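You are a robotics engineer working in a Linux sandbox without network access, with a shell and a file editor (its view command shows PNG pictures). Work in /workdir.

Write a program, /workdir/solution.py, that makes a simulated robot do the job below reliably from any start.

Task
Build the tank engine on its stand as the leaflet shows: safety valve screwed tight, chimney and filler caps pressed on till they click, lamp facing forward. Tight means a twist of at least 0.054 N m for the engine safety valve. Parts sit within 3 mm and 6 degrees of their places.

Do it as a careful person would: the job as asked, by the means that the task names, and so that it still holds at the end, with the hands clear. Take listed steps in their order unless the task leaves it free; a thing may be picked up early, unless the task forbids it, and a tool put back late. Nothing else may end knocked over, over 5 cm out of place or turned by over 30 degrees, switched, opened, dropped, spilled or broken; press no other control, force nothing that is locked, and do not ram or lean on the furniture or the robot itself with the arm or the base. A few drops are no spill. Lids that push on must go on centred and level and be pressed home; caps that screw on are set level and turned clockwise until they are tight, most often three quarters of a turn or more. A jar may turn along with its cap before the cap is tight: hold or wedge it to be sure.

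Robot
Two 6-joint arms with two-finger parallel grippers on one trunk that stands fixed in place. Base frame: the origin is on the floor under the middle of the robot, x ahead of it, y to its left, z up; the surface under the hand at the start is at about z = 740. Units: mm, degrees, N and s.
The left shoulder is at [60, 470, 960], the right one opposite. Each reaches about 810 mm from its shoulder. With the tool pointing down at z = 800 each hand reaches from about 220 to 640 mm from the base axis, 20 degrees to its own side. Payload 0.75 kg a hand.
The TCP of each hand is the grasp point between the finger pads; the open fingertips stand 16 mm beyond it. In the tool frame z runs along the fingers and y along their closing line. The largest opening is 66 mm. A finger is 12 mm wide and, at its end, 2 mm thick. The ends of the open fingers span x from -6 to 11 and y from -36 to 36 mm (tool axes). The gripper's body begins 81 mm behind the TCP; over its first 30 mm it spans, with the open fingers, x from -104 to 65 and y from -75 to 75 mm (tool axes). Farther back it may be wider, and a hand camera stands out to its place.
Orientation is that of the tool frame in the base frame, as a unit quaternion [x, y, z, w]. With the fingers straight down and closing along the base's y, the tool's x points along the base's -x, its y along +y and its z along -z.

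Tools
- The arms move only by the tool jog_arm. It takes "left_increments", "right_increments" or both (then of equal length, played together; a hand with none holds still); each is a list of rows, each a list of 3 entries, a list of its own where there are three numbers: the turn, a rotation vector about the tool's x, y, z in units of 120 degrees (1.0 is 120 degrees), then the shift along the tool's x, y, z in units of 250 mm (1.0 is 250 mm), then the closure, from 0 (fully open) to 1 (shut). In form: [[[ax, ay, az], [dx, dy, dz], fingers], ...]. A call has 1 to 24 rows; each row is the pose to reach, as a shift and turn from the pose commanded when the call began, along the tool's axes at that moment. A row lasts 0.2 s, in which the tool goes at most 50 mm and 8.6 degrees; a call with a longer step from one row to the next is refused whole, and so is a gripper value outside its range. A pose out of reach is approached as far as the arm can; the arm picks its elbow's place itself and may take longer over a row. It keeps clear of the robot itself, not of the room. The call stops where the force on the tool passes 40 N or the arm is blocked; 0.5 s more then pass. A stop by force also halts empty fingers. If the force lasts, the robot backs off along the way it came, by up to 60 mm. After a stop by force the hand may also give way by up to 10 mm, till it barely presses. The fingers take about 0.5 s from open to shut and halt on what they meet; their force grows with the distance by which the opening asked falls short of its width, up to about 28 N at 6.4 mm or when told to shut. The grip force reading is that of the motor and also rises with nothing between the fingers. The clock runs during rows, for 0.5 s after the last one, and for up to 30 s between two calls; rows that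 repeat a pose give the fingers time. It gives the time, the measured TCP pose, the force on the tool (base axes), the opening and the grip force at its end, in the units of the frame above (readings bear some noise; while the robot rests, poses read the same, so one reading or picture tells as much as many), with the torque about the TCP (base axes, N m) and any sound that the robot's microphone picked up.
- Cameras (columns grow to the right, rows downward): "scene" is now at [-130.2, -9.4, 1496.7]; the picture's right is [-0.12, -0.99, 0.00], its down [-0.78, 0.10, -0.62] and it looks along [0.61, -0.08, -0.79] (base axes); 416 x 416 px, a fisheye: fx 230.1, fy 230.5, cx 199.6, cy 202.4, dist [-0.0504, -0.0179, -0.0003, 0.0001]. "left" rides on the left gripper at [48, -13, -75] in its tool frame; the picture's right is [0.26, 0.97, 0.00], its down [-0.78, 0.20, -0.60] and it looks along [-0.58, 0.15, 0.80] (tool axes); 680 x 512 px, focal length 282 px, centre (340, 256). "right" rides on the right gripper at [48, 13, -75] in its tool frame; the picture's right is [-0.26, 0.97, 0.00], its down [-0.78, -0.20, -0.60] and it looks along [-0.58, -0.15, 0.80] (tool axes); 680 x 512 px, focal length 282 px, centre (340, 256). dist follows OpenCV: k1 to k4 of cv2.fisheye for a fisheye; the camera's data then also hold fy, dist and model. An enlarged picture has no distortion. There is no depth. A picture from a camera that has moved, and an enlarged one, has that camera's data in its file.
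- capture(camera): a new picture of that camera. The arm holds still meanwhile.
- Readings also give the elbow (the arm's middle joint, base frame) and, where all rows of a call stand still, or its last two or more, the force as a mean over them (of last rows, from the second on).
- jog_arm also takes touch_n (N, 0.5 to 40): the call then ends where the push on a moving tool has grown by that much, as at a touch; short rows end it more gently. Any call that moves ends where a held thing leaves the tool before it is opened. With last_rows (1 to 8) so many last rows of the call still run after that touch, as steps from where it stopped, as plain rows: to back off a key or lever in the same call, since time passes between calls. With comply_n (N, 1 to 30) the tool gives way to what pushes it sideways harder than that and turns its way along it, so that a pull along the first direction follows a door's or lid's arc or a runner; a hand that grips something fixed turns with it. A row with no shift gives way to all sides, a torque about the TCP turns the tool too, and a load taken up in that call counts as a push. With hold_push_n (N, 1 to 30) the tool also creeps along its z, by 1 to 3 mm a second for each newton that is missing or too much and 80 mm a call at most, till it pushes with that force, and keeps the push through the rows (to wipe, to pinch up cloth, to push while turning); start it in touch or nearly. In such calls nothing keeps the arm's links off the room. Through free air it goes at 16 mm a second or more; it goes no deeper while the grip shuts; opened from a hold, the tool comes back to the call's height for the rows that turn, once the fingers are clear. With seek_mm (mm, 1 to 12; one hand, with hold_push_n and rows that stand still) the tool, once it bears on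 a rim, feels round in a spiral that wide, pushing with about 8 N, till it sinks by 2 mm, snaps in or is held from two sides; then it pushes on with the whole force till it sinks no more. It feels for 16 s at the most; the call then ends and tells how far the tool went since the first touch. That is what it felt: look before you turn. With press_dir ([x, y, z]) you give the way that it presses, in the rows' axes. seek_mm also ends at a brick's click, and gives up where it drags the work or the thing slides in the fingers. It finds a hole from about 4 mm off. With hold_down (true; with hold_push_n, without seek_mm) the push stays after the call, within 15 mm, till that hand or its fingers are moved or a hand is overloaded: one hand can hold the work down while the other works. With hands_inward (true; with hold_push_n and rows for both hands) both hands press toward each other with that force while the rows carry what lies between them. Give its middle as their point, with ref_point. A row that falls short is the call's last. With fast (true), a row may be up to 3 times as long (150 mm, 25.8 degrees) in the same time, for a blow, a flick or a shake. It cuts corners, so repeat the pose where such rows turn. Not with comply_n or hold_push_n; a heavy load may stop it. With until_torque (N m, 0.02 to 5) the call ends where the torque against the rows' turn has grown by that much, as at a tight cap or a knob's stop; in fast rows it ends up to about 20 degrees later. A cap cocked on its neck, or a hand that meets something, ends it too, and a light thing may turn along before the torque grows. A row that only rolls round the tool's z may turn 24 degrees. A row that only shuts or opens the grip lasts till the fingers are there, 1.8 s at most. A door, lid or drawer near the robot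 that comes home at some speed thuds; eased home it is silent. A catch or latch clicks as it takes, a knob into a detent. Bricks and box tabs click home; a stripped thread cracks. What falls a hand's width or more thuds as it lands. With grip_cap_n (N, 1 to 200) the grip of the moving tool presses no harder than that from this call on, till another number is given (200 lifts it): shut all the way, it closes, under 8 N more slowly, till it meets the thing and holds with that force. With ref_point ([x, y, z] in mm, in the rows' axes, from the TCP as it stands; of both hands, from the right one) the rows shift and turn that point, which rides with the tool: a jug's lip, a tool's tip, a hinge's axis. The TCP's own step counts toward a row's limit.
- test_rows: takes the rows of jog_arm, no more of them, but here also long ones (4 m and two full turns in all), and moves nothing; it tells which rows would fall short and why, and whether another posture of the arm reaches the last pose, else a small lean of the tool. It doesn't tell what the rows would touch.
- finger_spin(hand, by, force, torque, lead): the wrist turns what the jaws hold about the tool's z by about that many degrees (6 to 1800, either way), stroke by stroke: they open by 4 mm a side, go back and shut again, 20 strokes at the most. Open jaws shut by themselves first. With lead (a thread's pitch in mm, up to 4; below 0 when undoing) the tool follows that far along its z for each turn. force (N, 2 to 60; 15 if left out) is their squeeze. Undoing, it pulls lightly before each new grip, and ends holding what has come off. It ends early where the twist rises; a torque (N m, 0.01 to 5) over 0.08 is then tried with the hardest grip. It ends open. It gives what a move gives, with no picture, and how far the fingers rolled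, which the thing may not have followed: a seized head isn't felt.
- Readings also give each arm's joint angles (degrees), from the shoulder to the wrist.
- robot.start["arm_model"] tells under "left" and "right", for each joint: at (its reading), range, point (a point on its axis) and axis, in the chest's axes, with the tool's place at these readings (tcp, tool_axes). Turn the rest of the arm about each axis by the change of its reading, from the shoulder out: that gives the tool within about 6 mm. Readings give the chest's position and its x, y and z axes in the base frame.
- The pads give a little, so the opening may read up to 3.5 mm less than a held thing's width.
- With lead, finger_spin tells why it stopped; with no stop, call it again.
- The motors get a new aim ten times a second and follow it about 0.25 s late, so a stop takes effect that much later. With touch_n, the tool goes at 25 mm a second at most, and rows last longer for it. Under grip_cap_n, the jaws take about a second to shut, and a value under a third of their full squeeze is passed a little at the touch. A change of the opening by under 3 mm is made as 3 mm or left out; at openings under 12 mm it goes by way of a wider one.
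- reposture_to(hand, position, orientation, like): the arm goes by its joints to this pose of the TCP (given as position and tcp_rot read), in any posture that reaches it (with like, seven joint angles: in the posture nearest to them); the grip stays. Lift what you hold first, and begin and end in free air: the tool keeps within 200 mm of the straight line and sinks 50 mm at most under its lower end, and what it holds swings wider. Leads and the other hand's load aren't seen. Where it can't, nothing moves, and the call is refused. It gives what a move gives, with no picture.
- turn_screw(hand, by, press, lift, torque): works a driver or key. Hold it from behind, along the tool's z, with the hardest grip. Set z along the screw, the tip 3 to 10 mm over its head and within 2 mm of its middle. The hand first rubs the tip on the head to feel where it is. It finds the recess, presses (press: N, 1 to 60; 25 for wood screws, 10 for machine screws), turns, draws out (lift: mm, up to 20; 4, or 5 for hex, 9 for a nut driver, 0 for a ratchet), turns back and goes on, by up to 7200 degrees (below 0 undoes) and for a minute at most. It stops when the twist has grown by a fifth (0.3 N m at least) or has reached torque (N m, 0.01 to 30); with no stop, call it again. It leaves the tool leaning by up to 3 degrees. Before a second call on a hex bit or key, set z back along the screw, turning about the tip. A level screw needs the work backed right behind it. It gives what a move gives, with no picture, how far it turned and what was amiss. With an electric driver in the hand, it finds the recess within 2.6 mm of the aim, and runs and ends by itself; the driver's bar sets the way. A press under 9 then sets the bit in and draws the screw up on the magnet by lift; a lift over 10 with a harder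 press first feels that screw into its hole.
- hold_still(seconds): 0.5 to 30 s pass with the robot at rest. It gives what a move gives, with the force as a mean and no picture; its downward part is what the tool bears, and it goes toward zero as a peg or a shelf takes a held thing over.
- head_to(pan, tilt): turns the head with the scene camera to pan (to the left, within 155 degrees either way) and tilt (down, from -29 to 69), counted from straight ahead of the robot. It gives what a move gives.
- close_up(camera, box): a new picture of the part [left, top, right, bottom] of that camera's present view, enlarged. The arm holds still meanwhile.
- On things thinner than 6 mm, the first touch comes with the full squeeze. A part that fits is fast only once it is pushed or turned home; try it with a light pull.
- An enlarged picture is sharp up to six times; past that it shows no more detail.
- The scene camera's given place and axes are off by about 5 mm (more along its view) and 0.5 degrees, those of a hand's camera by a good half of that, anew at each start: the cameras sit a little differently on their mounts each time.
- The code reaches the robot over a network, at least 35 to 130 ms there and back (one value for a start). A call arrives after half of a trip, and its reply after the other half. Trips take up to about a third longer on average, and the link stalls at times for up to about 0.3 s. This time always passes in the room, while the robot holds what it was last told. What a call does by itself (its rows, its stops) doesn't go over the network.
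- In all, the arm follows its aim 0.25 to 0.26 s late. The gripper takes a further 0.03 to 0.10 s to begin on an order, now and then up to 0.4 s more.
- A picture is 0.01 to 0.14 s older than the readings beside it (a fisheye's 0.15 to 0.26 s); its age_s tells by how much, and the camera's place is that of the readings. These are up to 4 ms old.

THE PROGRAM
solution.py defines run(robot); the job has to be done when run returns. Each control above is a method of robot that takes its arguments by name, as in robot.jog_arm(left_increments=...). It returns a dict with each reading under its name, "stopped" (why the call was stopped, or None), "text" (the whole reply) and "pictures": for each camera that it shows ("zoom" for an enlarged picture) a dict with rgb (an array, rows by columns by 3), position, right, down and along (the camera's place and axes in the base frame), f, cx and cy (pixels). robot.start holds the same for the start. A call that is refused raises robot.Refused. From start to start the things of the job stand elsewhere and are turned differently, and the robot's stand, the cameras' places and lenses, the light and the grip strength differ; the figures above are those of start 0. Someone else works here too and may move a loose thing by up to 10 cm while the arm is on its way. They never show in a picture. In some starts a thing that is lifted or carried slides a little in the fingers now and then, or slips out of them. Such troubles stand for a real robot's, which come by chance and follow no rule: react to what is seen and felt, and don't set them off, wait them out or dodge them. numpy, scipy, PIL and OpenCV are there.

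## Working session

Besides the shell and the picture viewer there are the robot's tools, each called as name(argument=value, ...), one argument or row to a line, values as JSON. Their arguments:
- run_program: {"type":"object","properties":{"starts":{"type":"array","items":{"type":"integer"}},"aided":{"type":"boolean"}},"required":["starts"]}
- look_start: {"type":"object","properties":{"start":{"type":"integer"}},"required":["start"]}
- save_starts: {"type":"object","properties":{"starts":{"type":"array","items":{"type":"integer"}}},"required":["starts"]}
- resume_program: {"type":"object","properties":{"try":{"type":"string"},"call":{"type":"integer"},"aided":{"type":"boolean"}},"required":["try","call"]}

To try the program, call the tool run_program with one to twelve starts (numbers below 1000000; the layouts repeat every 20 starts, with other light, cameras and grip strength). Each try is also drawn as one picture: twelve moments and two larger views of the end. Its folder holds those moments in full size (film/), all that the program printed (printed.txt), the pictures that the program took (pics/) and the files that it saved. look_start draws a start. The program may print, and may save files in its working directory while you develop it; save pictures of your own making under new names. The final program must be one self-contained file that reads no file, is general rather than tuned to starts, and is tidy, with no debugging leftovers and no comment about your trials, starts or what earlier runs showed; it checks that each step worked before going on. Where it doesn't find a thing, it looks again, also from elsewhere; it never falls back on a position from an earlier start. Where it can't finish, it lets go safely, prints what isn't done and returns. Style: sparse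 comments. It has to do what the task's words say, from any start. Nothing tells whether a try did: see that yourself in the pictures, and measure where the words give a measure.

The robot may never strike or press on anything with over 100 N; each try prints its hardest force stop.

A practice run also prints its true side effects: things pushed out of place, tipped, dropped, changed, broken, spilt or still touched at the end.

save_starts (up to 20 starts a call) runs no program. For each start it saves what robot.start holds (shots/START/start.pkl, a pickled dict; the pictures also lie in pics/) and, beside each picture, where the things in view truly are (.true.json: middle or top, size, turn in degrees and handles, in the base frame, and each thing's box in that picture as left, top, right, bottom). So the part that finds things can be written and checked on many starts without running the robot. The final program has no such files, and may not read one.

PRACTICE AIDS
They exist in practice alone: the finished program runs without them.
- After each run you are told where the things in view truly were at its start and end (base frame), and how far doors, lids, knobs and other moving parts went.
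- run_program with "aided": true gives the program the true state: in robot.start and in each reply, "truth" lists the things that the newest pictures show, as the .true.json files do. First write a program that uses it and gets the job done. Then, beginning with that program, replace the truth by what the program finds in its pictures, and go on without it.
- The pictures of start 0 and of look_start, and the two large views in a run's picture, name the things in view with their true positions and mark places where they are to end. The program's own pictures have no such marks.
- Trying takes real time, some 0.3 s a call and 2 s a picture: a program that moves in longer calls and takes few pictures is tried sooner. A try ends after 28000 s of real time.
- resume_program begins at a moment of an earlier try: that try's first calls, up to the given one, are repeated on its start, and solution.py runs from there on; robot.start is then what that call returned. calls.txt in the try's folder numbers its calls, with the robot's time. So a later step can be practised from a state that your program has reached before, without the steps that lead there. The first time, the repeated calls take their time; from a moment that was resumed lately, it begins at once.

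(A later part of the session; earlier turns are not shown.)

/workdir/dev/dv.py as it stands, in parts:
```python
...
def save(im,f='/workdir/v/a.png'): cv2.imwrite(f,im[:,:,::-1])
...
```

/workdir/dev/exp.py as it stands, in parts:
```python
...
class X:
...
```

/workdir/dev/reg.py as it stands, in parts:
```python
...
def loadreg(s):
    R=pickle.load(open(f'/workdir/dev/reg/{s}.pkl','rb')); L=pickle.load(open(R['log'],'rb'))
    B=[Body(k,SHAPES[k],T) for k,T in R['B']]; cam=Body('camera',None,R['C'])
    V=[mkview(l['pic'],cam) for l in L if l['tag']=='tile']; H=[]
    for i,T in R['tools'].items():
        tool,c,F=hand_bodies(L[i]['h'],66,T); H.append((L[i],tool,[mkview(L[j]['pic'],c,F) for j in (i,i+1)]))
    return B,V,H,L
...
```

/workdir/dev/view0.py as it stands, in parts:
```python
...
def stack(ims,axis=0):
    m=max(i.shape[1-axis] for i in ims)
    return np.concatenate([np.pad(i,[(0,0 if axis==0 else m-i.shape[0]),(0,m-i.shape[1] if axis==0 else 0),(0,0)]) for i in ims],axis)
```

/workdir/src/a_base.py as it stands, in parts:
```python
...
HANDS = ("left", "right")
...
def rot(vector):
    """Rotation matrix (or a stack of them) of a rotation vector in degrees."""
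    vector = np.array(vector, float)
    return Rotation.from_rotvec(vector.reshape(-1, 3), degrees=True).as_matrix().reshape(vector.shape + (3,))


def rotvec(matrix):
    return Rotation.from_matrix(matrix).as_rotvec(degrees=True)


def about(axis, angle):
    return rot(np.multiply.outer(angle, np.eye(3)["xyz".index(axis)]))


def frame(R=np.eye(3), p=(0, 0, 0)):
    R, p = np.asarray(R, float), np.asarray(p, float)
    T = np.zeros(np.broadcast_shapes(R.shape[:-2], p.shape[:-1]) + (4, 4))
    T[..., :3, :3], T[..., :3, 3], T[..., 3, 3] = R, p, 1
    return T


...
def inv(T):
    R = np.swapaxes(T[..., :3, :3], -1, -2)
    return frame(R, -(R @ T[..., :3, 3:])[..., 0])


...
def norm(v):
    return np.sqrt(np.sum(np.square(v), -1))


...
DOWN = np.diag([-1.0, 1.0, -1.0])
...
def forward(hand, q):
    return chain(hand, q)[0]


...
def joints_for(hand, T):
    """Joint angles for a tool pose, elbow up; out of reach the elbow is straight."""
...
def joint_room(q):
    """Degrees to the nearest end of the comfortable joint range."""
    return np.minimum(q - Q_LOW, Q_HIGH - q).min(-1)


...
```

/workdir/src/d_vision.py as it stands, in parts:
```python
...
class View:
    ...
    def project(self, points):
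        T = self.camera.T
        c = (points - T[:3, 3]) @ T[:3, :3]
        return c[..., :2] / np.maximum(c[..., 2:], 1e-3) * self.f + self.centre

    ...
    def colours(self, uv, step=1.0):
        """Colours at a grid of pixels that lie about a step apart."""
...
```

```bash
cd /workdir && cat dev/exp.py dev/dv.py dev/reg.py solution.py
```

```text
import sys,pickle,time,json
sys.path.insert(0,'/workdir/src')
from a_base import *
np.set_printoptions(linewidth=200,suppress=True,precision=2)
class X:
    def __init__(s,robot):
        s.robot=robot; s.r=robot.start; s.cmd={h:s.pose(h) for h in HANDS}; s.g={'left':0.,'right':0.}; s.log=[]
    def pose(s,h): return frame(Rotation.from_quat(s.r[h+'_tcp_rot']).as_matrix(),s.r[h+'_position'])
    def q(s,h): return np.array(s.r[h+'_joint angles'])[[0,1,3,4,5,6]]*MIRROR[h]
    def play(s,h,Ts,**kw):
        for i in range(0,len(Ts),14):
            rel=inv(s.cmd[h])@np.array(Ts[i:i+14])
            rows=[[(rotvec(D[:3,:3])/120).tolist(),(D[:3,3]/250).tolist(),s.g[h]] for D in rel]
            s.r=s.robot.jog_arm(**{h+'_increments':rows},**kw); s.cmd[h]=Ts[i:i+14][-1]
            if s.r['stopped'] or 'out of reach' in s.r['text']: print('STOP',s.r['stopped'],s.r['text'][-500:])
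        return s.r
    def moveq(s,h,q,hold=2,zmin=865,**kw):
        q0=joints_for(h,s.cmd[h]); t=np.linspace(0,1,1000)[:,None]
        Ts=forward(h,q0+(q-q0)*t); Ts[:,2,3]=np.maximum(Ts[:,2,3],min(zmin,Ts[0,2,3],Ts[-1,2,3]))
        D=inv(Ts[:-1])@Ts[1:]; c=np.r_[0,np.cumsum(np.maximum(norm(D[:,:3,3])/42,norm(rotvec(D[:,:3,:3]))/7.8))]
        n=int(c[-1])+1; idx=np.minimum(np.searchsorted(c,np.arange(1,n+1)*c[-1]/n-1e-9),999)
        return s.play(h,list(Ts[idx])+[Ts[-1]]*hold,**kw)
    def move(s,h,T,**kw): return s.moveq(h,joints_for(h,T),**kw)
    def line(s,h,T,v=20,hold=1,**kw):
        D=inv(s.cmd[h])@T; r=rotvec(D[:3,:3]); n=int(max(norm(D[:3,3])/v,norm(r)/7))+1
        return s.play(h,[s.cmd[h]@frame(rot(r*k/n),D[:3,3]*k/n) for k in range(1,n+1)]+[T]*hold,**kw)
    def grip(s,h,width,n=3,**kw):
        s.g[h]=float(np.clip(1-width/66,0,1)); return s.play(h,[s.cmd[h]]*n,**kw)
    def hold(s,t): s.r=s.robot.hold_still(seconds=t)
    def snap(s,h,tag='',box=None):
        r=s.robot.capture(camera=h) if box is None else s.robot.close_up(camera=h,box=[int(b) for b in box])
        pic=r['pictures'][h if box is None else 'zoom']
        s.log.append(dict(tag=tag,h=h,pic=pic,r={k:v for k,v in s.r.items() if k not in('pictures','truth')},cmd=s.cmd.get(h),truth=r.get('truth'),box=box))
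        return pic
    def save(s): pickle.dump(s.log,open('log.pkl','wb'))
def free(uv,h):
    u,v=uv[...,0],uv[...,1]
    if h=='left': u=680-u
    return (v>30)&(u>50)&(u<630)&((v<150)|((u>285)&(u<400+(v-150)*.3)&(v<440)))
def viewpose(h,p,az,el,q0,rng,dmin=130):
    d=np.array([np.cos(np.radians(az))*np.cos(np.radians(el)),np.sin(np.radians(az))*np.cos(np.radians(el)),np.sin(np.radians(el))])
    n=4000; dist=rng.uniform(dmin,400,n); dd=unit(d+rng.normal(0,.1,(n,3))); c=p+dd*dist[:,None]
    R=about('z',rng.uniform(-180,180,n))@rot(rng.normal(0,18,(n,3))*[1,1,0])@DOWN
    M=camera_mount(h); T=frame(R,c-R@M[:3,3]); C=T@M
    x=np.einsum('nji,nj->ni',C[:,:3,:3],p-c); uv=x[:,:2]/x[:,2:]*281.8+[340,256]
    q=joints_for(h,T)
    ok=(x[:,2]>0)&free(uv,h)&(joint_room(q)>0)&(T[:,2,3]>868)&(c[:,2]>895)&(T[:,0,3]<650)&(c[:,0]<650)&(T[:,0,3]>220)&(R[:,2,2]<-.75)
    if not ok.any(): return None
    cost=dist/100+angle(dd,d)/8+np.abs(q-q0).max(1)/100; cost[~ok]=1e9
    i=cost.argmin(); return q[i]
def survey(x,h,targets,rng):
    jobs=[]
    for name,p,rad,dirs in targets:
        for az,el in dirs:
            q=viewpose(h,np.array(p,float),az,el,joints_for(h,x.cmd[h])*[1,1,1,1,1,0],rng,max(130,rad*2.5))
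            if q is None: print('no view',name,az,el)
            else: jobs.append((q,name))
    while jobs:
        q0=joints_for(h,x.cmd[h]); i=np.argmin([np.abs((q-q0)*[2,2,1,1,1,1]).max() for q,n in jobs]); q,name=jobs.pop(i)
        x.moveq(h,q,hold=4); x.snap(h,'base'); C=x.pose(h)@camera_mount(h)
        for n,p,rad,dirs in targets:
            c=apply(inv(C),p); uv=c[:2]/c[2]*281.8+[340,256]
            if n==name or (c[2]>0 and free(uv,h) and norm(c)<230 and rad<70):
                hh=np.clip((rad+norm(c)*.06)/c[2]*281.8*(norm(c)/c[2])**.5,43,256); hw=hh*680/512
                u=np.clip(uv[0],hw,680-hw); v=np.clip(uv[1],hh,512-hh)
                if hh<230: x.snap(h,n,[u-hw,v-hh,u+hw,v+hh])
import sys,pickle,time,json,glob,os
os.environ['OMP_NUM_THREADS']=os.environ['OPENBLAS_NUM_THREADS']='1'
sys.path.insert(0,'/workdir/src')
from d_vision import *
np.set_printoptions(linewidth=200,suppress=True,precision=2)
NAMES={'wheelset':'wheelset','engine chassis':'chassis','side tank':'tank','smokebox':'smokebox','engine boiler':'boiler','gas tank':'gas tank','engine cab':'cab','coal bunker':'bunker','cab roof':'roof','steam dome':'steam dome','sand dome':'sand dome','head lamp':'lamp','footplate toolbox':'toolbox','engine safety valve':'valve','engine chimney':'chimney','filler cap':'cap'}
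def campose(pic): return frame(Rotation.from_matrix(np.array([pic[k] for k in('right','down','along')]).T).as_matrix(),pic['position'])
def mkview(pic,cam,screens=()): return View(pic['rgb'],pic['f'],(pic['cx'],pic['cy']),cam,screens)
def hand_bodies(h,width=66,T=np.eye(4)):
    tool=Body('palm',SHAPES['palm'],T); cam=Body('camera',None,camera_mount(h),tool)
    F=[Body('finger',SHAPES['finger'],shift(0,width/2,0),tool),Body('finger',SHAPES['other finger'],shift(0,-width/2,0),tool)]
    return tool,cam,F
def draw(view,bodies,others=(),scale=1,crop=None,match=True,count=900,gamma=.75,size=None):
    im=view.levels[0]; o=np.zeros(2)
    if crop is not None:
        uv=view.project(apply(crop.T,crop.shape.corners)); c=(uv.min(0)+uv.max(0))/2; r=(uv.max(0)-uv.min(0)).max()*.6+4
        o=c-r; scale=size/(2*r)
        im=cv2.warpAffine(im,np.array([[scale,0,-(o[0]-.5)*scale-.5],[0,scale,-(o[1]-.5)*scale-.5]]),(size,size),flags=cv2.INTER_CUBIC)
    elif scale!=1: im=cv2.resize(im,None,fx=scale,fy=scale,interpolation=cv2.INTER_CUBIC)
    im=(255*(im/255.)**gamma).astype(np.uint8).copy()
    for l in outlines([view],bodies,others,1,count):
        b=l.match(np.zeros(len(l.points)),.8)[1]
        for (u,v),w in zip((view.project(l.points)-o)*scale-.5,b):
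            if abs(u)<5000 and abs(v)<5000: cv2.circle(im,(int(u*8),int(v*8)),8,(0,255,255) if w>.5 else (255,0,255),-1,cv2.LINE_AA,3)
    return im
def save(im,f='/workdir/v/a.png'): cv2.imwrite(f,im[:,:,::-1])
def grid(ims,cols,labels=None):
    h=max(i.shape[0] for i in ims); w=max(i.shape[1] for i in ims); ims=[np.pad(i,((0,h-i.shape[0]),(0,w-i.shape[1]),(0,0))) for i in ims]
    for i,t in zip(ims,labels or []): cv2.putText(i,str(t),(3,14),0,.5,(255,255,0),1,cv2.LINE_AA)
    while len(ims)%cols: ims.append(ims[0]*0)
    return np.vstack([np.hstack(ims[i:i+cols]) for i in range(0,len(ims),cols)])
def truths(L):
    T={}
    for l in L:
        t=l.get('truth') or []
        for x in (t['things'] if isinstance(t,dict) else t):
            if x['name'] in NAMES: T.setdefault((NAMES[x['name']],*np.round(np.array(x['centre'][:2])/8).tolist()),x)
    return list(T.values())
def truth_body(x,az=0):
    k=NAMES[x['name']]; s=SHAPES[k]; R=about('z',x['yaw']+180)
    if k!='wheelset' and x['tilt']>1: R=rot(x['tilt']*np.array([np.cos(np.radians(az)),np.sin(np.radians(az)),0]))@R
    return Body(k,s,frame(R,np.array(x['centre'])-R@s.middle))
def support(views,seen,others=(),count=200):
    L=outlines(views,seen,others,1.2,count)
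    return sum((l.match(np.zeros(len(l.points)),1.5)[1]*l.spacing).sum() for l in L)/max(1e-9,sum(l.spacing.sum() for l in L))
"""registers survey runs against their truth: bench, bodies, cameras -> dev/reg/N.pkl"""
import sys; sys.path.insert(0,'/workdir/dev')
from dv import *
def loadreg(s):
    R=pickle.load(open(f'/workdir/dev/reg/{s}.pkl','rb')); L=pickle.load(open(R['log'],'rb'))
    B=[Body(k,SHAPES[k],T) for k,T in R['B']]; cam=Body('camera',None,R['C'])
    V=[mkview(l['pic'],cam) for l in L if l['tag']=='tile']; H=[]
    for i,T in R['tools'].items():
        tool,c,F=hand_bodies(L[i]['h'],66,T); H.append((L[i],tool,[mkview(L[j]['pic'],c,F) for j in (i,i+1)]))
    return B,V,H,L
if __name__=='__main__':
  os.makedirs('dev/reg',exist_ok=True); rng=np.random.default_rng(0)
  for s in map(int,sys.argv[1:]):
    log=sorted(glob.glob(f'/workdir/runs/01[012]_start{s}/log.pkl'))[-1]; L=pickle.load(open(log,'rb')); T=truths(L)
    cam=Body('camera',None,campose(L[1]['pic'])); C0=cam.T
    V=[mkview(l['pic'],cam) for l in L if l['tag']=='tile']
    B=[truth_body(x) for x in T if x['tilt']<4 or (x['name']=='wheelset' and abs(x['centre'][2]-770)<1.5)]
    fit(V,B,{cam:leeway(5,.5)},reaches=(16,8,4,2),count=100)
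    bench=max((Body('bench',SHAPES['bench'],frame(about('z',90),[x,y,749])) for x in (430,480,530) for y in range(-180,121,50)),key=lambda b:support(V[2:4]+V[8:10],[b]))
    fit(V,[bench]+B,{cam:leeway(5,.5)},reaches=(3,2,1),homes={cam:C0})
    for b in B: fit(V,[b],{b:leeway([1,1,.2],[.2,.2,2])},B+[bench],reaches=(2,1))
    for x in T:
        if any(norm(b.middle-x['centre'])<6 for b in B): continue
        best=[]
        for az in range(0,360,20):
            b=truth_body(x,az)
            if b.kind=='wheelset': b.T=turned(b.T,rot(b.T[:3,0]*(az-170)/8),b.middle)
            W=[v for v in V if v.holds(v.project(b.middle),20)]
            fit(W,[b],{b:leeway(2,15)},B+[bench],reaches=(5,3,1.5),count=100); best.append((support(W,[b],B+[bench]),az,b))
        B.append(max(best,key=lambda t:t[0])[2])
    tools={}
    for i,l in enumerate(L):
        if l['tag']!='base': continue
        tool,c,F=hand_bodies(l['h']); tool.T=campose(l['pic'])@inv(c.local); T0=tool.T
        v=mkview(l['pic'],c,F); S=[bench]+[b for b in B if b.shape.radius>25]; best=(0,T0)
        for k in range(12):
            tool.T=T0
            if k: nudge(tool,np.r_[0,0,0,rng.normal(0,2.5,3)])
            fit([v],S,{tool:leeway(8,3)},reaches=(35,16,7,3),count=100,homes={tool:T0})
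            q=support([v],S)
            if q>best[0]: best=(q,tool.T)
            if q>.68: break
        tool.T=best[1]; fit([v,mkview(L[i+1]['pic'],c,F)],[bench]+B,{tool:leeway(8,3)},reaches=(2,1),homes={tool:T0})
        if best[0]>.6: tools[i]=tool.T
    print(s,bench.T[:2,3],offset(cam,C0),len(B),len(tools),'%.2f'%support(V,[bench]),flush=True)
    pickle.dump(dict(log=log,B=[(b.kind,b.T) for b in [bench]+B],C=cam.T,tools=tools),open(f'dev/reg/{s}.pkl','wb'))
import sys; sys.path.insert(0,'/workdir/dev')
from exp import *
def run(robot):
    x=X(robot); t0=time.time(); print('wall',t0)
    for h,s in (('left',1),('right',-1)):
        x.move(h,frame(about('z',-s*20)@DOWN,[400,s*470,1030]),hold=3,zmin=980)
    x.r=robot.head_to(pan=0,tilt=50); r=robot.capture(camera='scene'); pic=r['pictures']['scene']
    x.log.append(dict(tag='scene',h='scene',pic=pic,truth=r.get('truth'),r={k:v for k,v in x.r.items() if k not in('pictures','truth')}))
    C=frame(np.array([pic[k] for k in('right','down','along')]).T,pic['position'])
    for px in (370,640):
        for py in (-580,-360,-140,80,300,500):
            c=apply(inv(C),[px,py,755]); th=np.arctan2(norm(c[:2]),c[2]); uv=unit(c[:2])*th*(1-.05*th**2)*pic['f']+[pic['cx'],pic['cy']]
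            p=x.snap('scene','tile',[uv[0]-35,uv[1]-35,uv[0]+35,uv[1]+35])

    for h,s in (('left',1),('right',-1)):
        for p,yaw,tilt in (([400,470,1030],20,0),([400,300,960],10,0),([380,120,960],25,-10),([520,250,940],20,-5),([330,330,900],70,0)):
            x.move(h,frame(about('z',-s*yaw)@about('y',tilt)@DOWN,np.array(p)*[1,s,1]),hold=3,zmin=900)
            x.snap(h,'base'); x.snap(h,'far',[170,0,510,256])
        x.move(h,frame(about('z',-s*20)@DOWN,[400,s*470,1030]),hold=1,zmin=980)
    for w in (66,40,20,8,0):
        x.grip('right',w,4); x.grip('left',w,4); x.snap('right','w%d'%w); x.snap('left','w%d'%w)
    x.save(); print('wall',time.time(),x.r['time_s'])
```

View /workdir/start0/pics/000_scene.png

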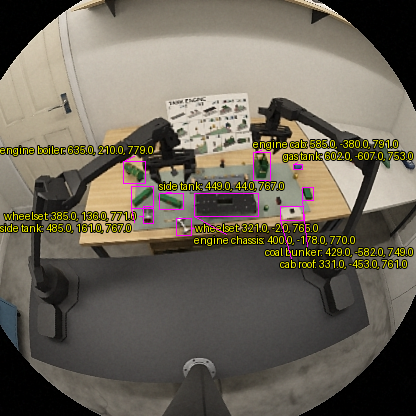

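```bash
cd /workdir && (python3 dev/reg.py 15 16 17 & python3 dev/reg.py 18 19; wait); ls v; cat dev/b8.py dev/bundle.py; cat shots/0/pics/000_scene.true.json | head -c 2500
```

```text
15 [480. -30.] [-1.25  1.83  2.9  -0.02  0.06  0.14] 18 10 0.74
16 [530. -80.] [ 1.07  2.39  2.92 -0.2   0.18  0.01] 19 10 0.77
18 [ 480. -130.] [ -7.22  19.78 -16.87  -1.15  -0.95   0.61] 20 10 0.39
19 [480.  70.] [ 1.25 -4.78 -1.41 -0.26 -0.26 -0.46] 18 10 0.74
17 [530. -80.] [-7.51 -4.84  7.86 -0.44 -0.15  0.32] 18 9 0.76
a.png
all.png
b.png
big.png
bigs.png
l1.png
l2.png
l3.png
leaf.png
leaf.py
import sys; sys.path.insert(0,'/workdir/dev')
from bundle import *
def load8():
    L=pickle.load(open('/workdir/runs/008_start0/log.pkl','rb'))
    try: S=pickle.load(open('/workdir/dev/state8.pkl','rb'))
    except FileNotFoundError:
        B,C=pickle.load(open('/tmp/b0.pkl','rb')); S=dict(B=B+[('cab',frame(about('x',90),[585,-400,771]))],C=C,tools=pickle.load(open('/tmp/c8.pkl','rb')),mount={h:camera_mount(h) for h in HANDS})
    B=[Body(k,SHAPES[k],T) for k,T in S['B']]; bench=Body('bench',SHAPES['bench'],frame(about('z',90),[530,-180,749]))
    cab=[b for b in B if b.kind=='cab']; G={}; V={}
    for i,l in enumerate(L):
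        if l['tag']=='base':
            tool,cam,F=hand_bodies(l['h'],66,S['tools'][i]); g=G[i]=dict(tool=tool,cam=cam,F=F,views=[],h=l['h'],read=campose(l['pic'])@inv(cam.local),l=l,seen=[bench]+[b for b in B if b is not cab[i<52]])
        V[i]=(mkview(l['pic'],cam,F),g); g['views'].append(V[i][0])
    L=pickle.load(open('/workdir/runs/011_start0/log.pkl','rb')); cam=Body('camera',None,S['C'])
    scene=([mkview(l['pic'],cam) for l in L if l['tag']=='tile'],[bench]+B[:-1],[])
    def store(): pickle.dump(dict(S,B=[(b.kind,b.T) for b in B],C=cam.T,tools={i:g['tool'].T for i,g in G.items()}),open('/workdir/dev/state8.pkl','wb'))
    return B,bench,G,V,scene,store
def show(V,I,cols=5,size=400):
    ims=[]
    for i,k in I:
        v,g=V[i]; bs=[b for b in g['seen'] if b.kind==k]; b=min(bs,key=lambda b:norm(v.project(b.middle)-v.size/2))
        ims.append(draw(v,[b],[o for o in g['seen'] if o is not b],crop=b,size=size,count=300))
    save(grid(ims,cols,[i for i,k in I]))
if __name__=='__main__':
    B,bench,G,V,scene,store=load8(); P=Params()
    if sys.argv[1]=='first':
        best=[]; W=[V[i][0] for i in (59,60,70,109,110)]; b=B[-1]
        for yaw in range(0,360,30):
          for dx,dy in((0,0),(20,0),(-20,0),(0,20),(0,-20),(0,-40),(20,-40),(-20,-40),(40,-20)):
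            R=about('z',yaw)@about('y',90); b.T=frame(R,np.array([585+dx,-430+dy,771])-R@b.shape.middle)
            fit(W[::2],[b],{b:leeway([20,20,2],[2,2,15])},reaches=(25,12,5),count=80); best.append((support(W,[b]),b.T))
        s,b.T=max(best,key=lambda t:t[0]); print(s,b.middle)
        rng=np.random.default_rng(0)
        for i in (49,51,63,65,67):
            g=G[i]; tool=g['tool']; best=[]; S=[b for b in g['seen'] if b.shape.radius>18]
            for k in range(25):
                tool.T=g['read']; nudge(tool,np.r_[0,0,0,rng.normal(0,2.5,3)])
                fit(g['views'][:1],S,{tool:leeway(6,3)},reaches=(25,12,5,3),count=100,homes={tool:g['read']}); best.append((support(g['views'][:1],S),tool.T))
            s,tool.T=max(best,key=lambda t:t[0]); print(i,s,offset(tool,g['read']))
        store()
    else:
        free={g['tool']:leeway(5,2) for g in G.values()}|{b:leeway(2,3) for b in B}|{scene[0][0].camera:leeway(5,.5)}
        bundle([(g['views'],g['seen'],[]) for g in G.values()]+[scene],free,P,[k for k in MODELS if k not in('finger','palm')],eval(sys.argv[1]))
        store(); pickle.dump(P.val,open('/tmp/val.pkl','wb'))
        print(' '.join('%d:%.2f'%(i,support(g['views'],g['seen'])) for i,g in G.items()))
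        show(V,eval(sys.argv[2]))
import sys,re; sys.path.insert(0,'/workdir/dev')
from dv import *
import b_shape
SRC='/workdir/src/c_models.py'
NUM=re.compile(r'(?<![\w.])\d+\.\d+')
class Params:
    """float literals of a model function are its parameters; equal literals are tied"""
    def __init__(s):
        s.src=open(SRC).read(); s.block={}; s.val={}
        for k in MODELS:
            fn=MODELS[k].__name__
            m=re.search(r'def %s\(\):\n(?:(?:    .*)?\n)+?(?=\n\S)'%fn,s.src); b=m.group(0)
            if k=='chassis': b=re.search(r'FOOTPLATE_PINS = .*\n.*\n',s.src).group(0)+b
            s.block[k]=b; s.val[k]={t:float(t) for t in dict.fromkeys(NUM.findall(b))}
    def pieces(s,k,val=None):
        val=val or s.val[k]; import c_models; g=dict(vars(c_models))
        exec(NUM.sub(lambda m:repr(float(val[m.group(0)])),s.block[k]),g); return g[MODELS[k].__name__]()
    def deriv(s,k):
        c0=np.vstack([c for c,_ in s.pieces(k)])
        return np.array([(np.vstack([c for c,_ in s.pieces(k,s.val[k]|{t:v+.01})])-c0)/.01 for t,v in s.val[k].items()])
    def install(s,k):
        SHAPES[k].__init__(s.pieces(k),SHAPES[k].bevel)
        if k=='finger': SHAPES['other finger'].__init__([(c*[1,-1,1],p) for c,p in s.pieces(k)])
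def bundle(groups,free,P,kinds,reaches,count=200,sig=1.5,homes=None,verbose=True):
    """groups: (views, seen, others)"""
    bodies=list(free); ix={b:6*i for i,b in enumerate(bodies)}; n=6*len(bodies); px={}
    for k in kinds: px[k]=n; n+=len(P.val[k])
    homes={b:b.local for b in bodies}|(homes or {})
    prior=block_diag(*[np.linalg.inv(free[b]) for b in bodies],np.eye(n-6*len(bodies))/sig**2)
    for reach in reaches:
        D={k:P.deriv(k) for k in kinds}; rows=[]
        for views,seen,others in groups:
            for l in outlines(views,seen,others,reach,count):
                bs=[b for b in bodies if l.body.rides_on(b)!=l.view.camera.rides_on(b)]
                J=[l.lever(b) for b in bs]; I=[np.arange(6)+ix[b] for b in bs]; k=l.body.kind
                if k in D:
                    sh=l.body.shape; e=sh.ends[l.segment]; t=sh.span[l.segment]; t=(t[:,0]+(t[:,1]-t[:,0])*l.share)[:,None]
                    d=D[k][:,e[:,0]]*(1-t)+D[k][:,e[:,1]]*t
                    if sh is SHAPES['other finger']: d=d*[1,-1,1]
                    J.append(np.einsum('pnj,nj->np',d,l.across@l.body.T[:3,:3])); I.append(np.arange(len(d))+px[k])
                if J: rows.append((l,np.hstack(J),np.concatenate(I)))
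        away=np.concatenate([offset(b,b.carrier.T@homes[b] if b.carrier else homes[b]) for b in bodies]+[[v-float(t) for t,v in P.val[k].items()] for k in kinds])
        ch=np.zeros(n)
        for blur in (5,3.5,2.5,1.7,1.2,.8,.8):
            N=prior.copy(); g=-prior@away; sup=[]
            for l,J,I in rows:
                o,b=l.match(J@ch[I],blur); w=b*np.minimum(l.spacing/3,1)/(l.noise**2+(.5*blur*l.step)**2)
                N[np.ix_(I,I)]+=J.T*w@J; g[I]+=J.T*w@o; sup.append(b)
            ch=np.linalg.solve(N,g)
        for b in bodies: nudge(b,ch[ix[b]:ix[b]+6])
        for k in kinds:
            for i,t in enumerate(P.val[k]): P.val[k][t]+=ch[px[k]+i]
            P.install(k)
        if verbose: print('reach',reach,'support %.3f'%np.concatenate(sup).mean(),flush=True)
    sd=np.sqrt(np.diag(np.linalg.inv(N)))
    if verbose:
        for k in kinds: print(k+':',' '.join('%s>%.2f%s'%(t,v,'?' if sd[px[k]+i]>.15 else '') for i,(t,v) in enumerate(P.val[k].items()) if sd[px[k]+i]<.7*sig))
{"time_s": 0.0, "things": [{"name": "wheelset", "centre": [385.0, 136.0, 771.0], "size": [42.0, 57.0, 42.0], "yaw": -90.0, "tilt": 3, "foot_top_z": [749.0, 793.0], "box": [143, 206, 153, 223]}, {"name": "wheelset", "centre": [321.0, -2.0, 765.0], "size": [42.0, 57.0, 42.0], "yaw": -65.0, "tilt": 13, "foot_top_z": [738.0, 792.0], "box": [176, 218, 191, 235]}, {"name": "engine chassis", "centre": [400.0, -178.0, 770.0], "size": [260.0, 92.0, 42.0], "yaw": -94.0, "tilt": 0, "foot_top_z": [749.0, 791.0], "box": [194, 193, 258, 216]}, {"name": "side tank", "centre": [449.0, 44.0, 767.0], "size": [105.0, 21.0, 36.0], "yaw": 57.0, "tilt": 0, "foot_top_z": [749.0, 785.0], "box": [159, 193, 183, 209]}, {"name": "side tank", "centre": [485.0, 161.0, 767.0], "size": [105.0, 21.0, 36.0], "yaw":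 134.0, "tilt": 0, "foot_top_z": [749.0, 785.0], "box": [131, 186, 153, 208]}, {"name": "smokebox", "centre": [623.0, -64.0, 784.0], "size": [41.0, 48.0, 71.0], "yaw": 78.0, "tilt": 0, "foot_top_z": [749.0, 820.0]}, {"name": "engine boiler", "centre": [635.0, 210.0, 779.0], "size": [114.0, 42.0, 67.0], "yaw": 43.0, "tilt": 6, "foot_top_z": [740.0, 818.0], "box": [123, 161, 145, 183]}, {"name": "gas tank", "centre": [602.0, -607.0, 753.0], "size": [26.0, 26.0, 49.0], "yaw": 178.0, "tilt": 90, "foot_top_z": [735.0, 771.0], "box": [293, 164, 302, 169]}, {"name": "engine cab", "centre": [585.0, -380.0, 791.0], "size": [45.0, 88.0, 84.0], "yaw": -94.0, "tilt": 0, "foot_top_z": [749.0, 833.0], "box": [253, 152, 270, 180]}, {"name": "coal bunker", "centre": [429.0, -582.0, 749.0], "size": [19.0, 60.0, 36.0], "yaw": 82.0, "tilt": 90, "foot_top_z": [740.0, 759.0], "box": [302, 187, 313, 200]}, {"name": "cab roof", "centre": [331.0, -453.0, 761.0], "size": [53.0, 96.0, 25.0], "yaw": 179.0, "tilt": 0, "foot_top_z": [749.0, 774.0], "box": [280, 206, 303, 220]}, {"name": "steam dome", "centre": [532.0, -557.0, 762.0], "size": [25.0, 25.0, 27.0], "yaw": -95.0, "tilt": 0, "foot_top_z": [749.0, 776.0]}, {"name": "sand dome", "centre": [368.0, -346.0, 760.0], "size": [21.0, 21.0, 23.0], "yaw": -92.0, "tilt": 0, "foot_top_z": [749.0, 772.0]}, {"name": "head lamp", "centre": [613.0, -113.0, 761.0], "size": [14.0, 14.0, 25.0], "yaw": 154.0, "tilt": 0, "foot_top_z": [749.0, 774.0]}, {"name": "footplate toolbox", "centre": [398.0, -414.0, 758.0], "size": [31.0, 16.0, 18.0], "yaw": -180.0, "tilt": 0, "foot_top_z": [749.0, 767.0]}, {"name": "engine safety valve", "centre": [665.0, 92.0, 748.0], "size":
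```

```bash
cd /workdir && cat > /tmp/t.py <<'E'
import sys; sys.path.insert(0,'/workdir/dev')
from reg import *
def ortho(V,z=749,x0=200,x1=850,y0=-720,y1=620,s=1.):
    xs=np.arange(x1,x0,-1/s); ys=np.arange(y1,y0,-1/s); P=np.stack(np.broadcast_arrays(xs[:,None],ys[None],z),-1).astype(float)
    im=np.zeros(P.shape,np.float32); best=np.full(P.shape[:2],1e9)
    for v in V:
        uv=v.project(P); d=np.abs(uv/v.size-.5).max(-1); m=(d<.5)&(d<best); im[m]=v.colours(uv)[m]; best[m]=d[m]
    return im.astype(np.uint8)
ims=[]
for s in (4,18):
    B,V,H,L=loadreg(s); ims.append(ortho(V,s=1.1))
save(np.vstack(ims))
print(V[0].size,V[0].f,[v.f for v in V])
E
python3 /tmp/t.py
```

```text
[416 416] 823.1 [823.1, 1074.0, 1281.2, 1305.4, 1137.7, 905.1, 932.0, 1143.4, 1293.2, 1310.4, 1186.6, 1003.8]
```

View /workdir/v/a.png

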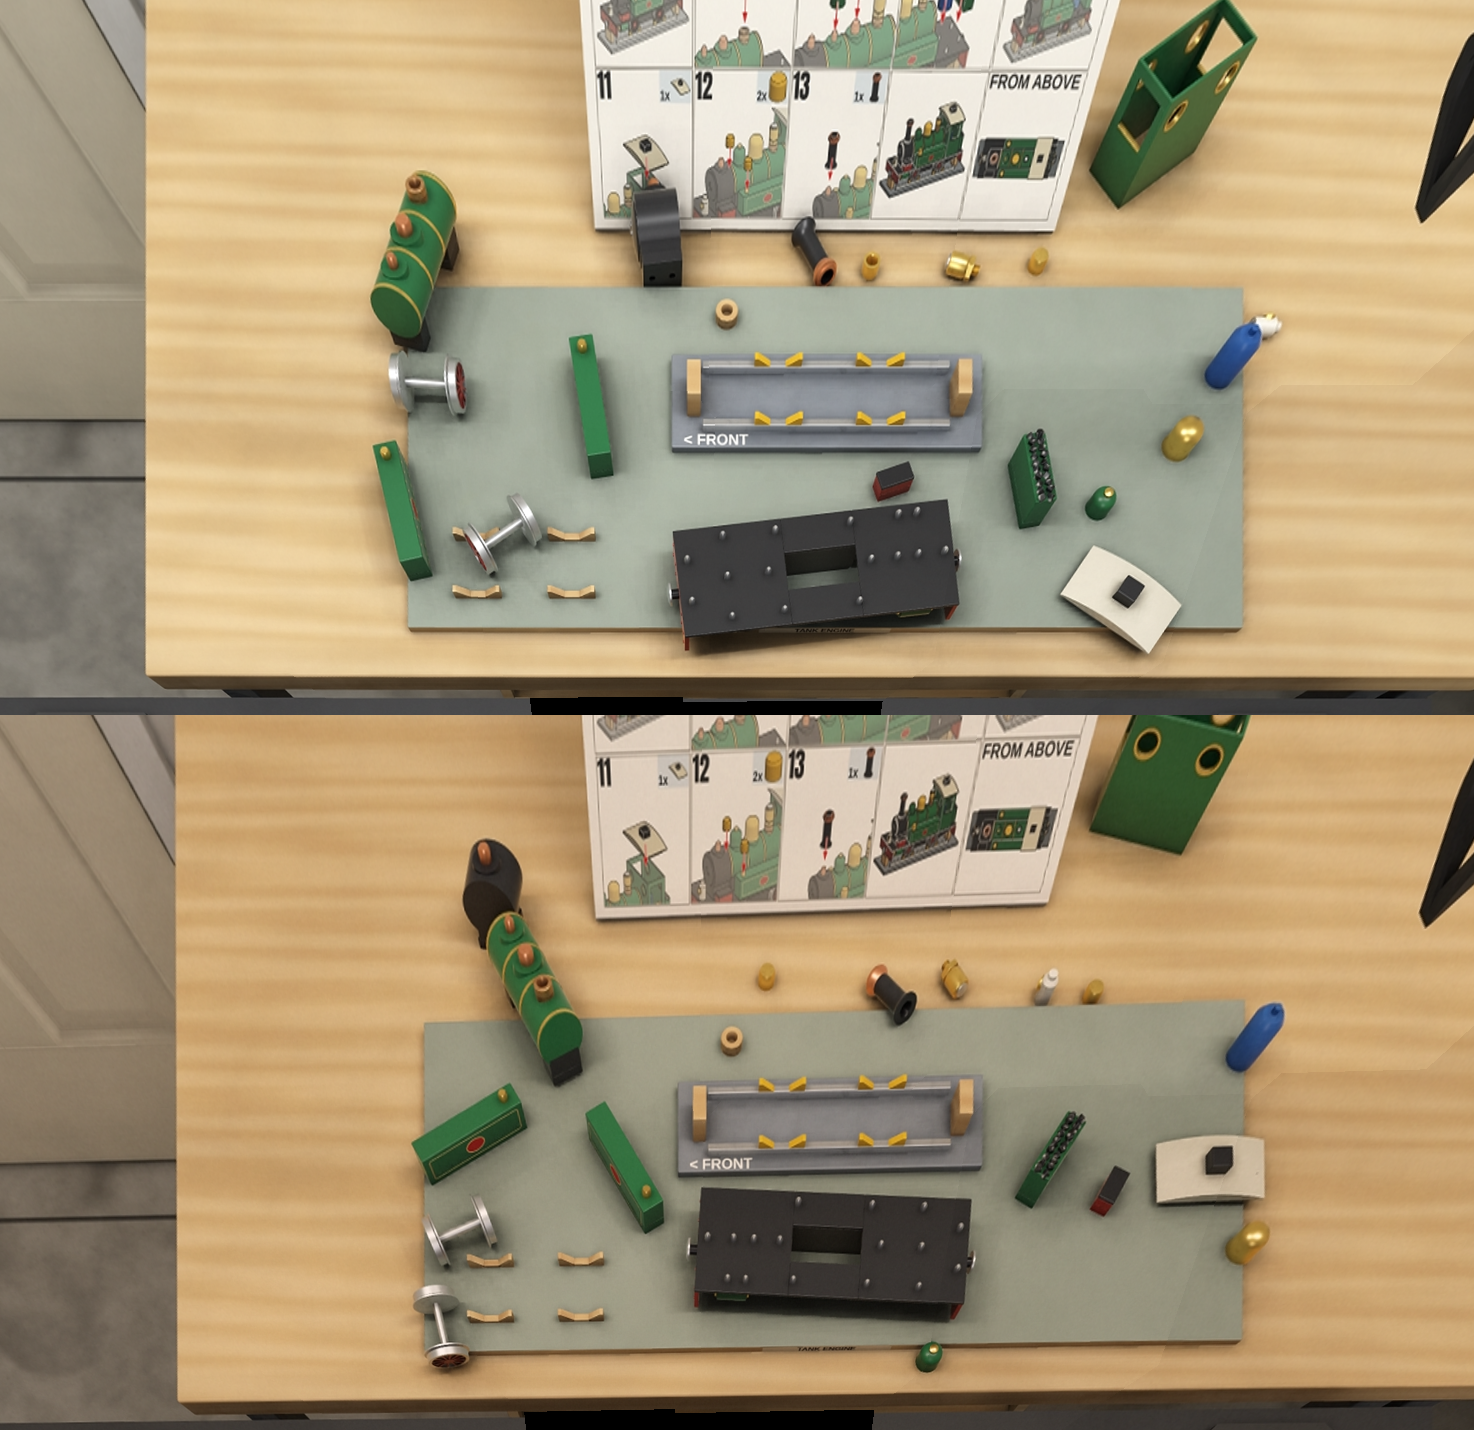

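```bash
cd /workdir && cat > /tmp/t.py <<'E'
import sys; sys.path.insert(0,'/workdir/dev')
from dv import *
L=pickle.load(open('runs/007_start0/log.pkl','rb'))
print(len(L),[(k,type(v).__name__) for k,v in L[0].items()])
print(L[5]['r']['text'])
for l in L[:70]:
    h='right'; r=l['r']
    T=frame(Rotation.from_quat(r[h+'_tcp_rot']).as_matrix(),r[h+'_position'])
    q=np.array(r[h+'_joint angles'])[[0,1,3,4,5,6]]*MIRROR[h]; qc=joints_for(h,l['cmd'])
    print(l.get('tag'),qc.round(1),(joints_for(h,T)-qc),(T-l['cmd'])[:3,3].round(1),r[h+'_force'])
E
python3 /tmp/t.py; head -c 1500 runs/007_start0/calls.txt; ls runs/007_start0
```

```text
59 [('tag', 'str'), ('h', 'str'), ('pic', 'dict'), ('r', 'dict'), ('cmd', 'NoneType'), ('truth', 'list'), ('box', 'NoneType')]
time_s: 10.0
left_position: [348.4, 401.0, 996.6]
left_tcp_rot: [-0.001, 1.0, -0.004, -0.007]
left_force: [3.2, -1.6, 0.3]
left_mean force: [4.97, -1.49, 0.36]
left_ft_torque: [0.12, 0.08, 0.0]
left_width: 66.0
left_grip_force: 0.1
left_joint angles: [13.0, -9.9, 0.0, 113.3, 0.7, 77.3, 12.9]
left_elbow: [66.8, 468.2, 1265.9]
right_position: [439.0, -201.2, 903.3]
right_tcp_rot: [0.001, 1.0, -0.001, 0.002]
right_force: [-7.6, -5.0, -0.9]
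right_mean force: [-7.47, -5.25, -0.44]
right_ft_torque: [0.03, 0.03, 0.0]
right_width: 66.0
right_grip_force: 0.0
right_joint angles: [35.4, 25.4, 0.0, 84.6, -0.2, 70.0, 35.6]
right_elbow: [209.0, -364.2, 1204.9]
right joints allow a turn about the tool's z of: [140.0, -210.0]
chest position: [-0.0, -0.0, 960.1]
chest axes: [[1.0, 0.0, 0.0], [0.0, 1.0, 0.0], [0.0, 0.0, 1.0]]
head pan, tilt: [-7.0, 52.0]
1 2.8 s jog_arm
2 3.0 s capture
3 4.6 s jog_arm
4 4.8 s capture
5 5.9 s hold_still
6 6.0 s capture
7 7.3 s hold_still
8 7.5 s capture
9 8.6 s hold_still
10 8.7 s capture
11 10.0 s jog_arm
12 10.1 s capture
13 11.4 s jog_arm
14 11.5 s capture
15 12.8 s jog_arm
16 12.9 s capture
17 14.2 s jog_arm
18 14.3 s capture
19 15.6 s jog_arm
20 15.7 s capture
21 17.0 s jog_arm
22 17.1 s capture
23 18.4 s jog_arm
24 18.5 s capture
25 19.7 s jog_arm
26 19.9 s capture
27 21.1 s jog_arm
28 21.2 s capture
29 22.5 s jog_arm
30 22.7 s capture
31 23.9 s jog_arm
32 24.1 s capture
33 25.3 s jog_arm
34 25.4 s capture
35 26.7 s jog_arm
36 26.8 s capture
37 28.1 s jog_arm
38 28.2 s capture
39 29.5 s jog_arm
40 29.6 s capture
41 30.9 s jog_arm
42 31.0 s capture
43 32.3 s jog_arm
44 32.4 s capture
45 33.8 s jog_arm
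46 33.9 s capture
47 35.2 s jog_arm
48 35.3 s capture
49 36.5 s jog_arm
50 36.7 s capture
51 38.0 s jog_arm
52 38.1 s capture
53 39.3 s jog_arm
54 39.5 s capture
55 40.7 s jog_arm
56 40.9 s capture
57 42.1 s jog_arm
58 42.3 s capture
59 43.5 s jog_arm
60 43.7 s capture
61 44.9 s jog_arm
62 45.0 s capture
63 46.3 s jog_arm
64 46.4 s capture
65 47.7 s jog_arm
66 47.8 s capture
67 49.1 s jog_arm
68 49.2 s capture
69 50.5 s jog_arm
70 50.7 s capture
71 53.7 s jog_arm
72 53.9 s capture
73 56.1 s jog_arm
74 56.3 s capture
75 59.5 s jog_arm
76 59.7 s capture
77 60.9 s jog_arm
78 61.1 s capture
79 62.0 s jog_arm
80 62.2 s capture
81 64.8 s jog_arm
82 64.9 s capture
83 68.0 s jog_arm
84 68.1 s capturcalls.txt
film
film.png
log.pkl
log.pkl.sfm
pics
printed.txt
solution.pyTraceback (most recent call last):
  File "/tmp/t.py", line 9, in <module>
    q=np.array(r[h+'_joint angles'])[[0,1,3,4,5,6]]*MIRROR[h]; qc=joints_for(h,l['cmd'])
                                                                  ~~~~~~~~~~^^^^^^^^^^^^
  File "/workdir/src/a_base.py", line 115, in joints_for
    w = T[..., :3, 3] - WRIST * T[..., :3, 2] - SHOULDER[hand]
        ~^^^^^^^^^^^^
TypeError: 'NoneType' object is not subscriptable
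```

```bash
cd /workdir && cat > solution.py <<'E'
import sys; sys.path.insert(0,'/workdir/dev')
from exp import *
def run(robot):
    x=X(robot); rng=np.random.default_rng(int(abs(robot.start['right_position'][0]*10))); LOG=[]
    def play(P,tag,**kw):
        n=max(len(p) for p in P.values()); P={h:list(p)+[p[-1]]*(n-len(p)) for h,p in P.items()}
        for i in range(0,n,24):
            a={h+'_increments':[[(rotvec(D[:3,:3])/120).tolist(),(D[:3,3]/250).tolist(),x.g[h]] for D in inv(x.cmd[h])@np.array(p[i:i+24])] for h,p in P.items()}
            x.r=robot.jog_arm(**a,**kw)
            for h in P: x.cmd[h]=P[h][i:i+24][-1]
            if x.r['stopped'] or 'out of reach' in x.r['text']: print(tag,x.r['stopped'],x.r['text'][-300:])
        LOG.append(dict(tag=tag,P=P,r={k:v for k,v in x.r.items() if k not in('pictures','truth')}))
    def path(h,q):
        q0=joints_for(h,x.cmd[h]); t=np.linspace(0,1,500)[:,None]; Ts=forward(h,q0+(q-q0)*t)
        D=inv(Ts[:-1])@Ts[1:]; c=np.r_[0,np.cumsum(np.maximum(norm(D[:,:3,3])/42,norm(rotvec(D[:,:3,:3]))/7.8))]
        n=int(c[-1])+1; return list(Ts[np.minimum(np.searchsorted(c,np.arange(1,n+1)*c[-1]/n-1e-9),499)])
    for k in range(7):
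        Q={}
        for h,s in (('left',1),('right',-1)):
            while 1:
                T=frame(about('z',rng.uniform(-80,80))@rot(rng.normal(0,18,3)*[1,1,0])@DOWN,[rng.uniform(300,600),s*rng.uniform(170,500),rng.uniform(910,940)]); q=joints_for(h,T)
                if joint_room(q)>3 and T[2,2]<-.8: break
            Q[h]=q
        play({h:path(h,Q[h]) for h in HANDS},'arrive')
        if k==0: print(list(x.r),list(x.r['pictures']))
        play({h:[x.cmd[h]] for h in HANDS},'stay')
        for j in range(9):
            for h in HANDS: Q[h]=Q[h]+rng.normal(0,[.25,.5,1][j%3],6)*[1,1,1,2,2,2]
            play({h:[forward(h,Q[h])] for h in HANDS},'small')
        A=np.array([1,1,1,2,2,2])
        play({h:[forward(h,Q[h]+A*a) for a in 1.3*np.linspace(1,0,9)*(-1)**np.arange(9)] for h in HANDS},'wiggle')
        play({h:[forward(h,Q[h]+A*a) for a in np.repeat(1.1*np.linspace(1,0,8)*(-1)**np.arange(8),2)] for h in HANDS},'wiggle2')
        for s in (1,-1):
            play({h:[forward(h,Q[h]+s*A*a) for a in (-1.5,-1.5,-1.5,-1,-.5,0)] for h in HANDS},'from%d'%s)
    pickle.dump(LOG,open('log.pkl','wb'))
E
```

```text
(no output)
```

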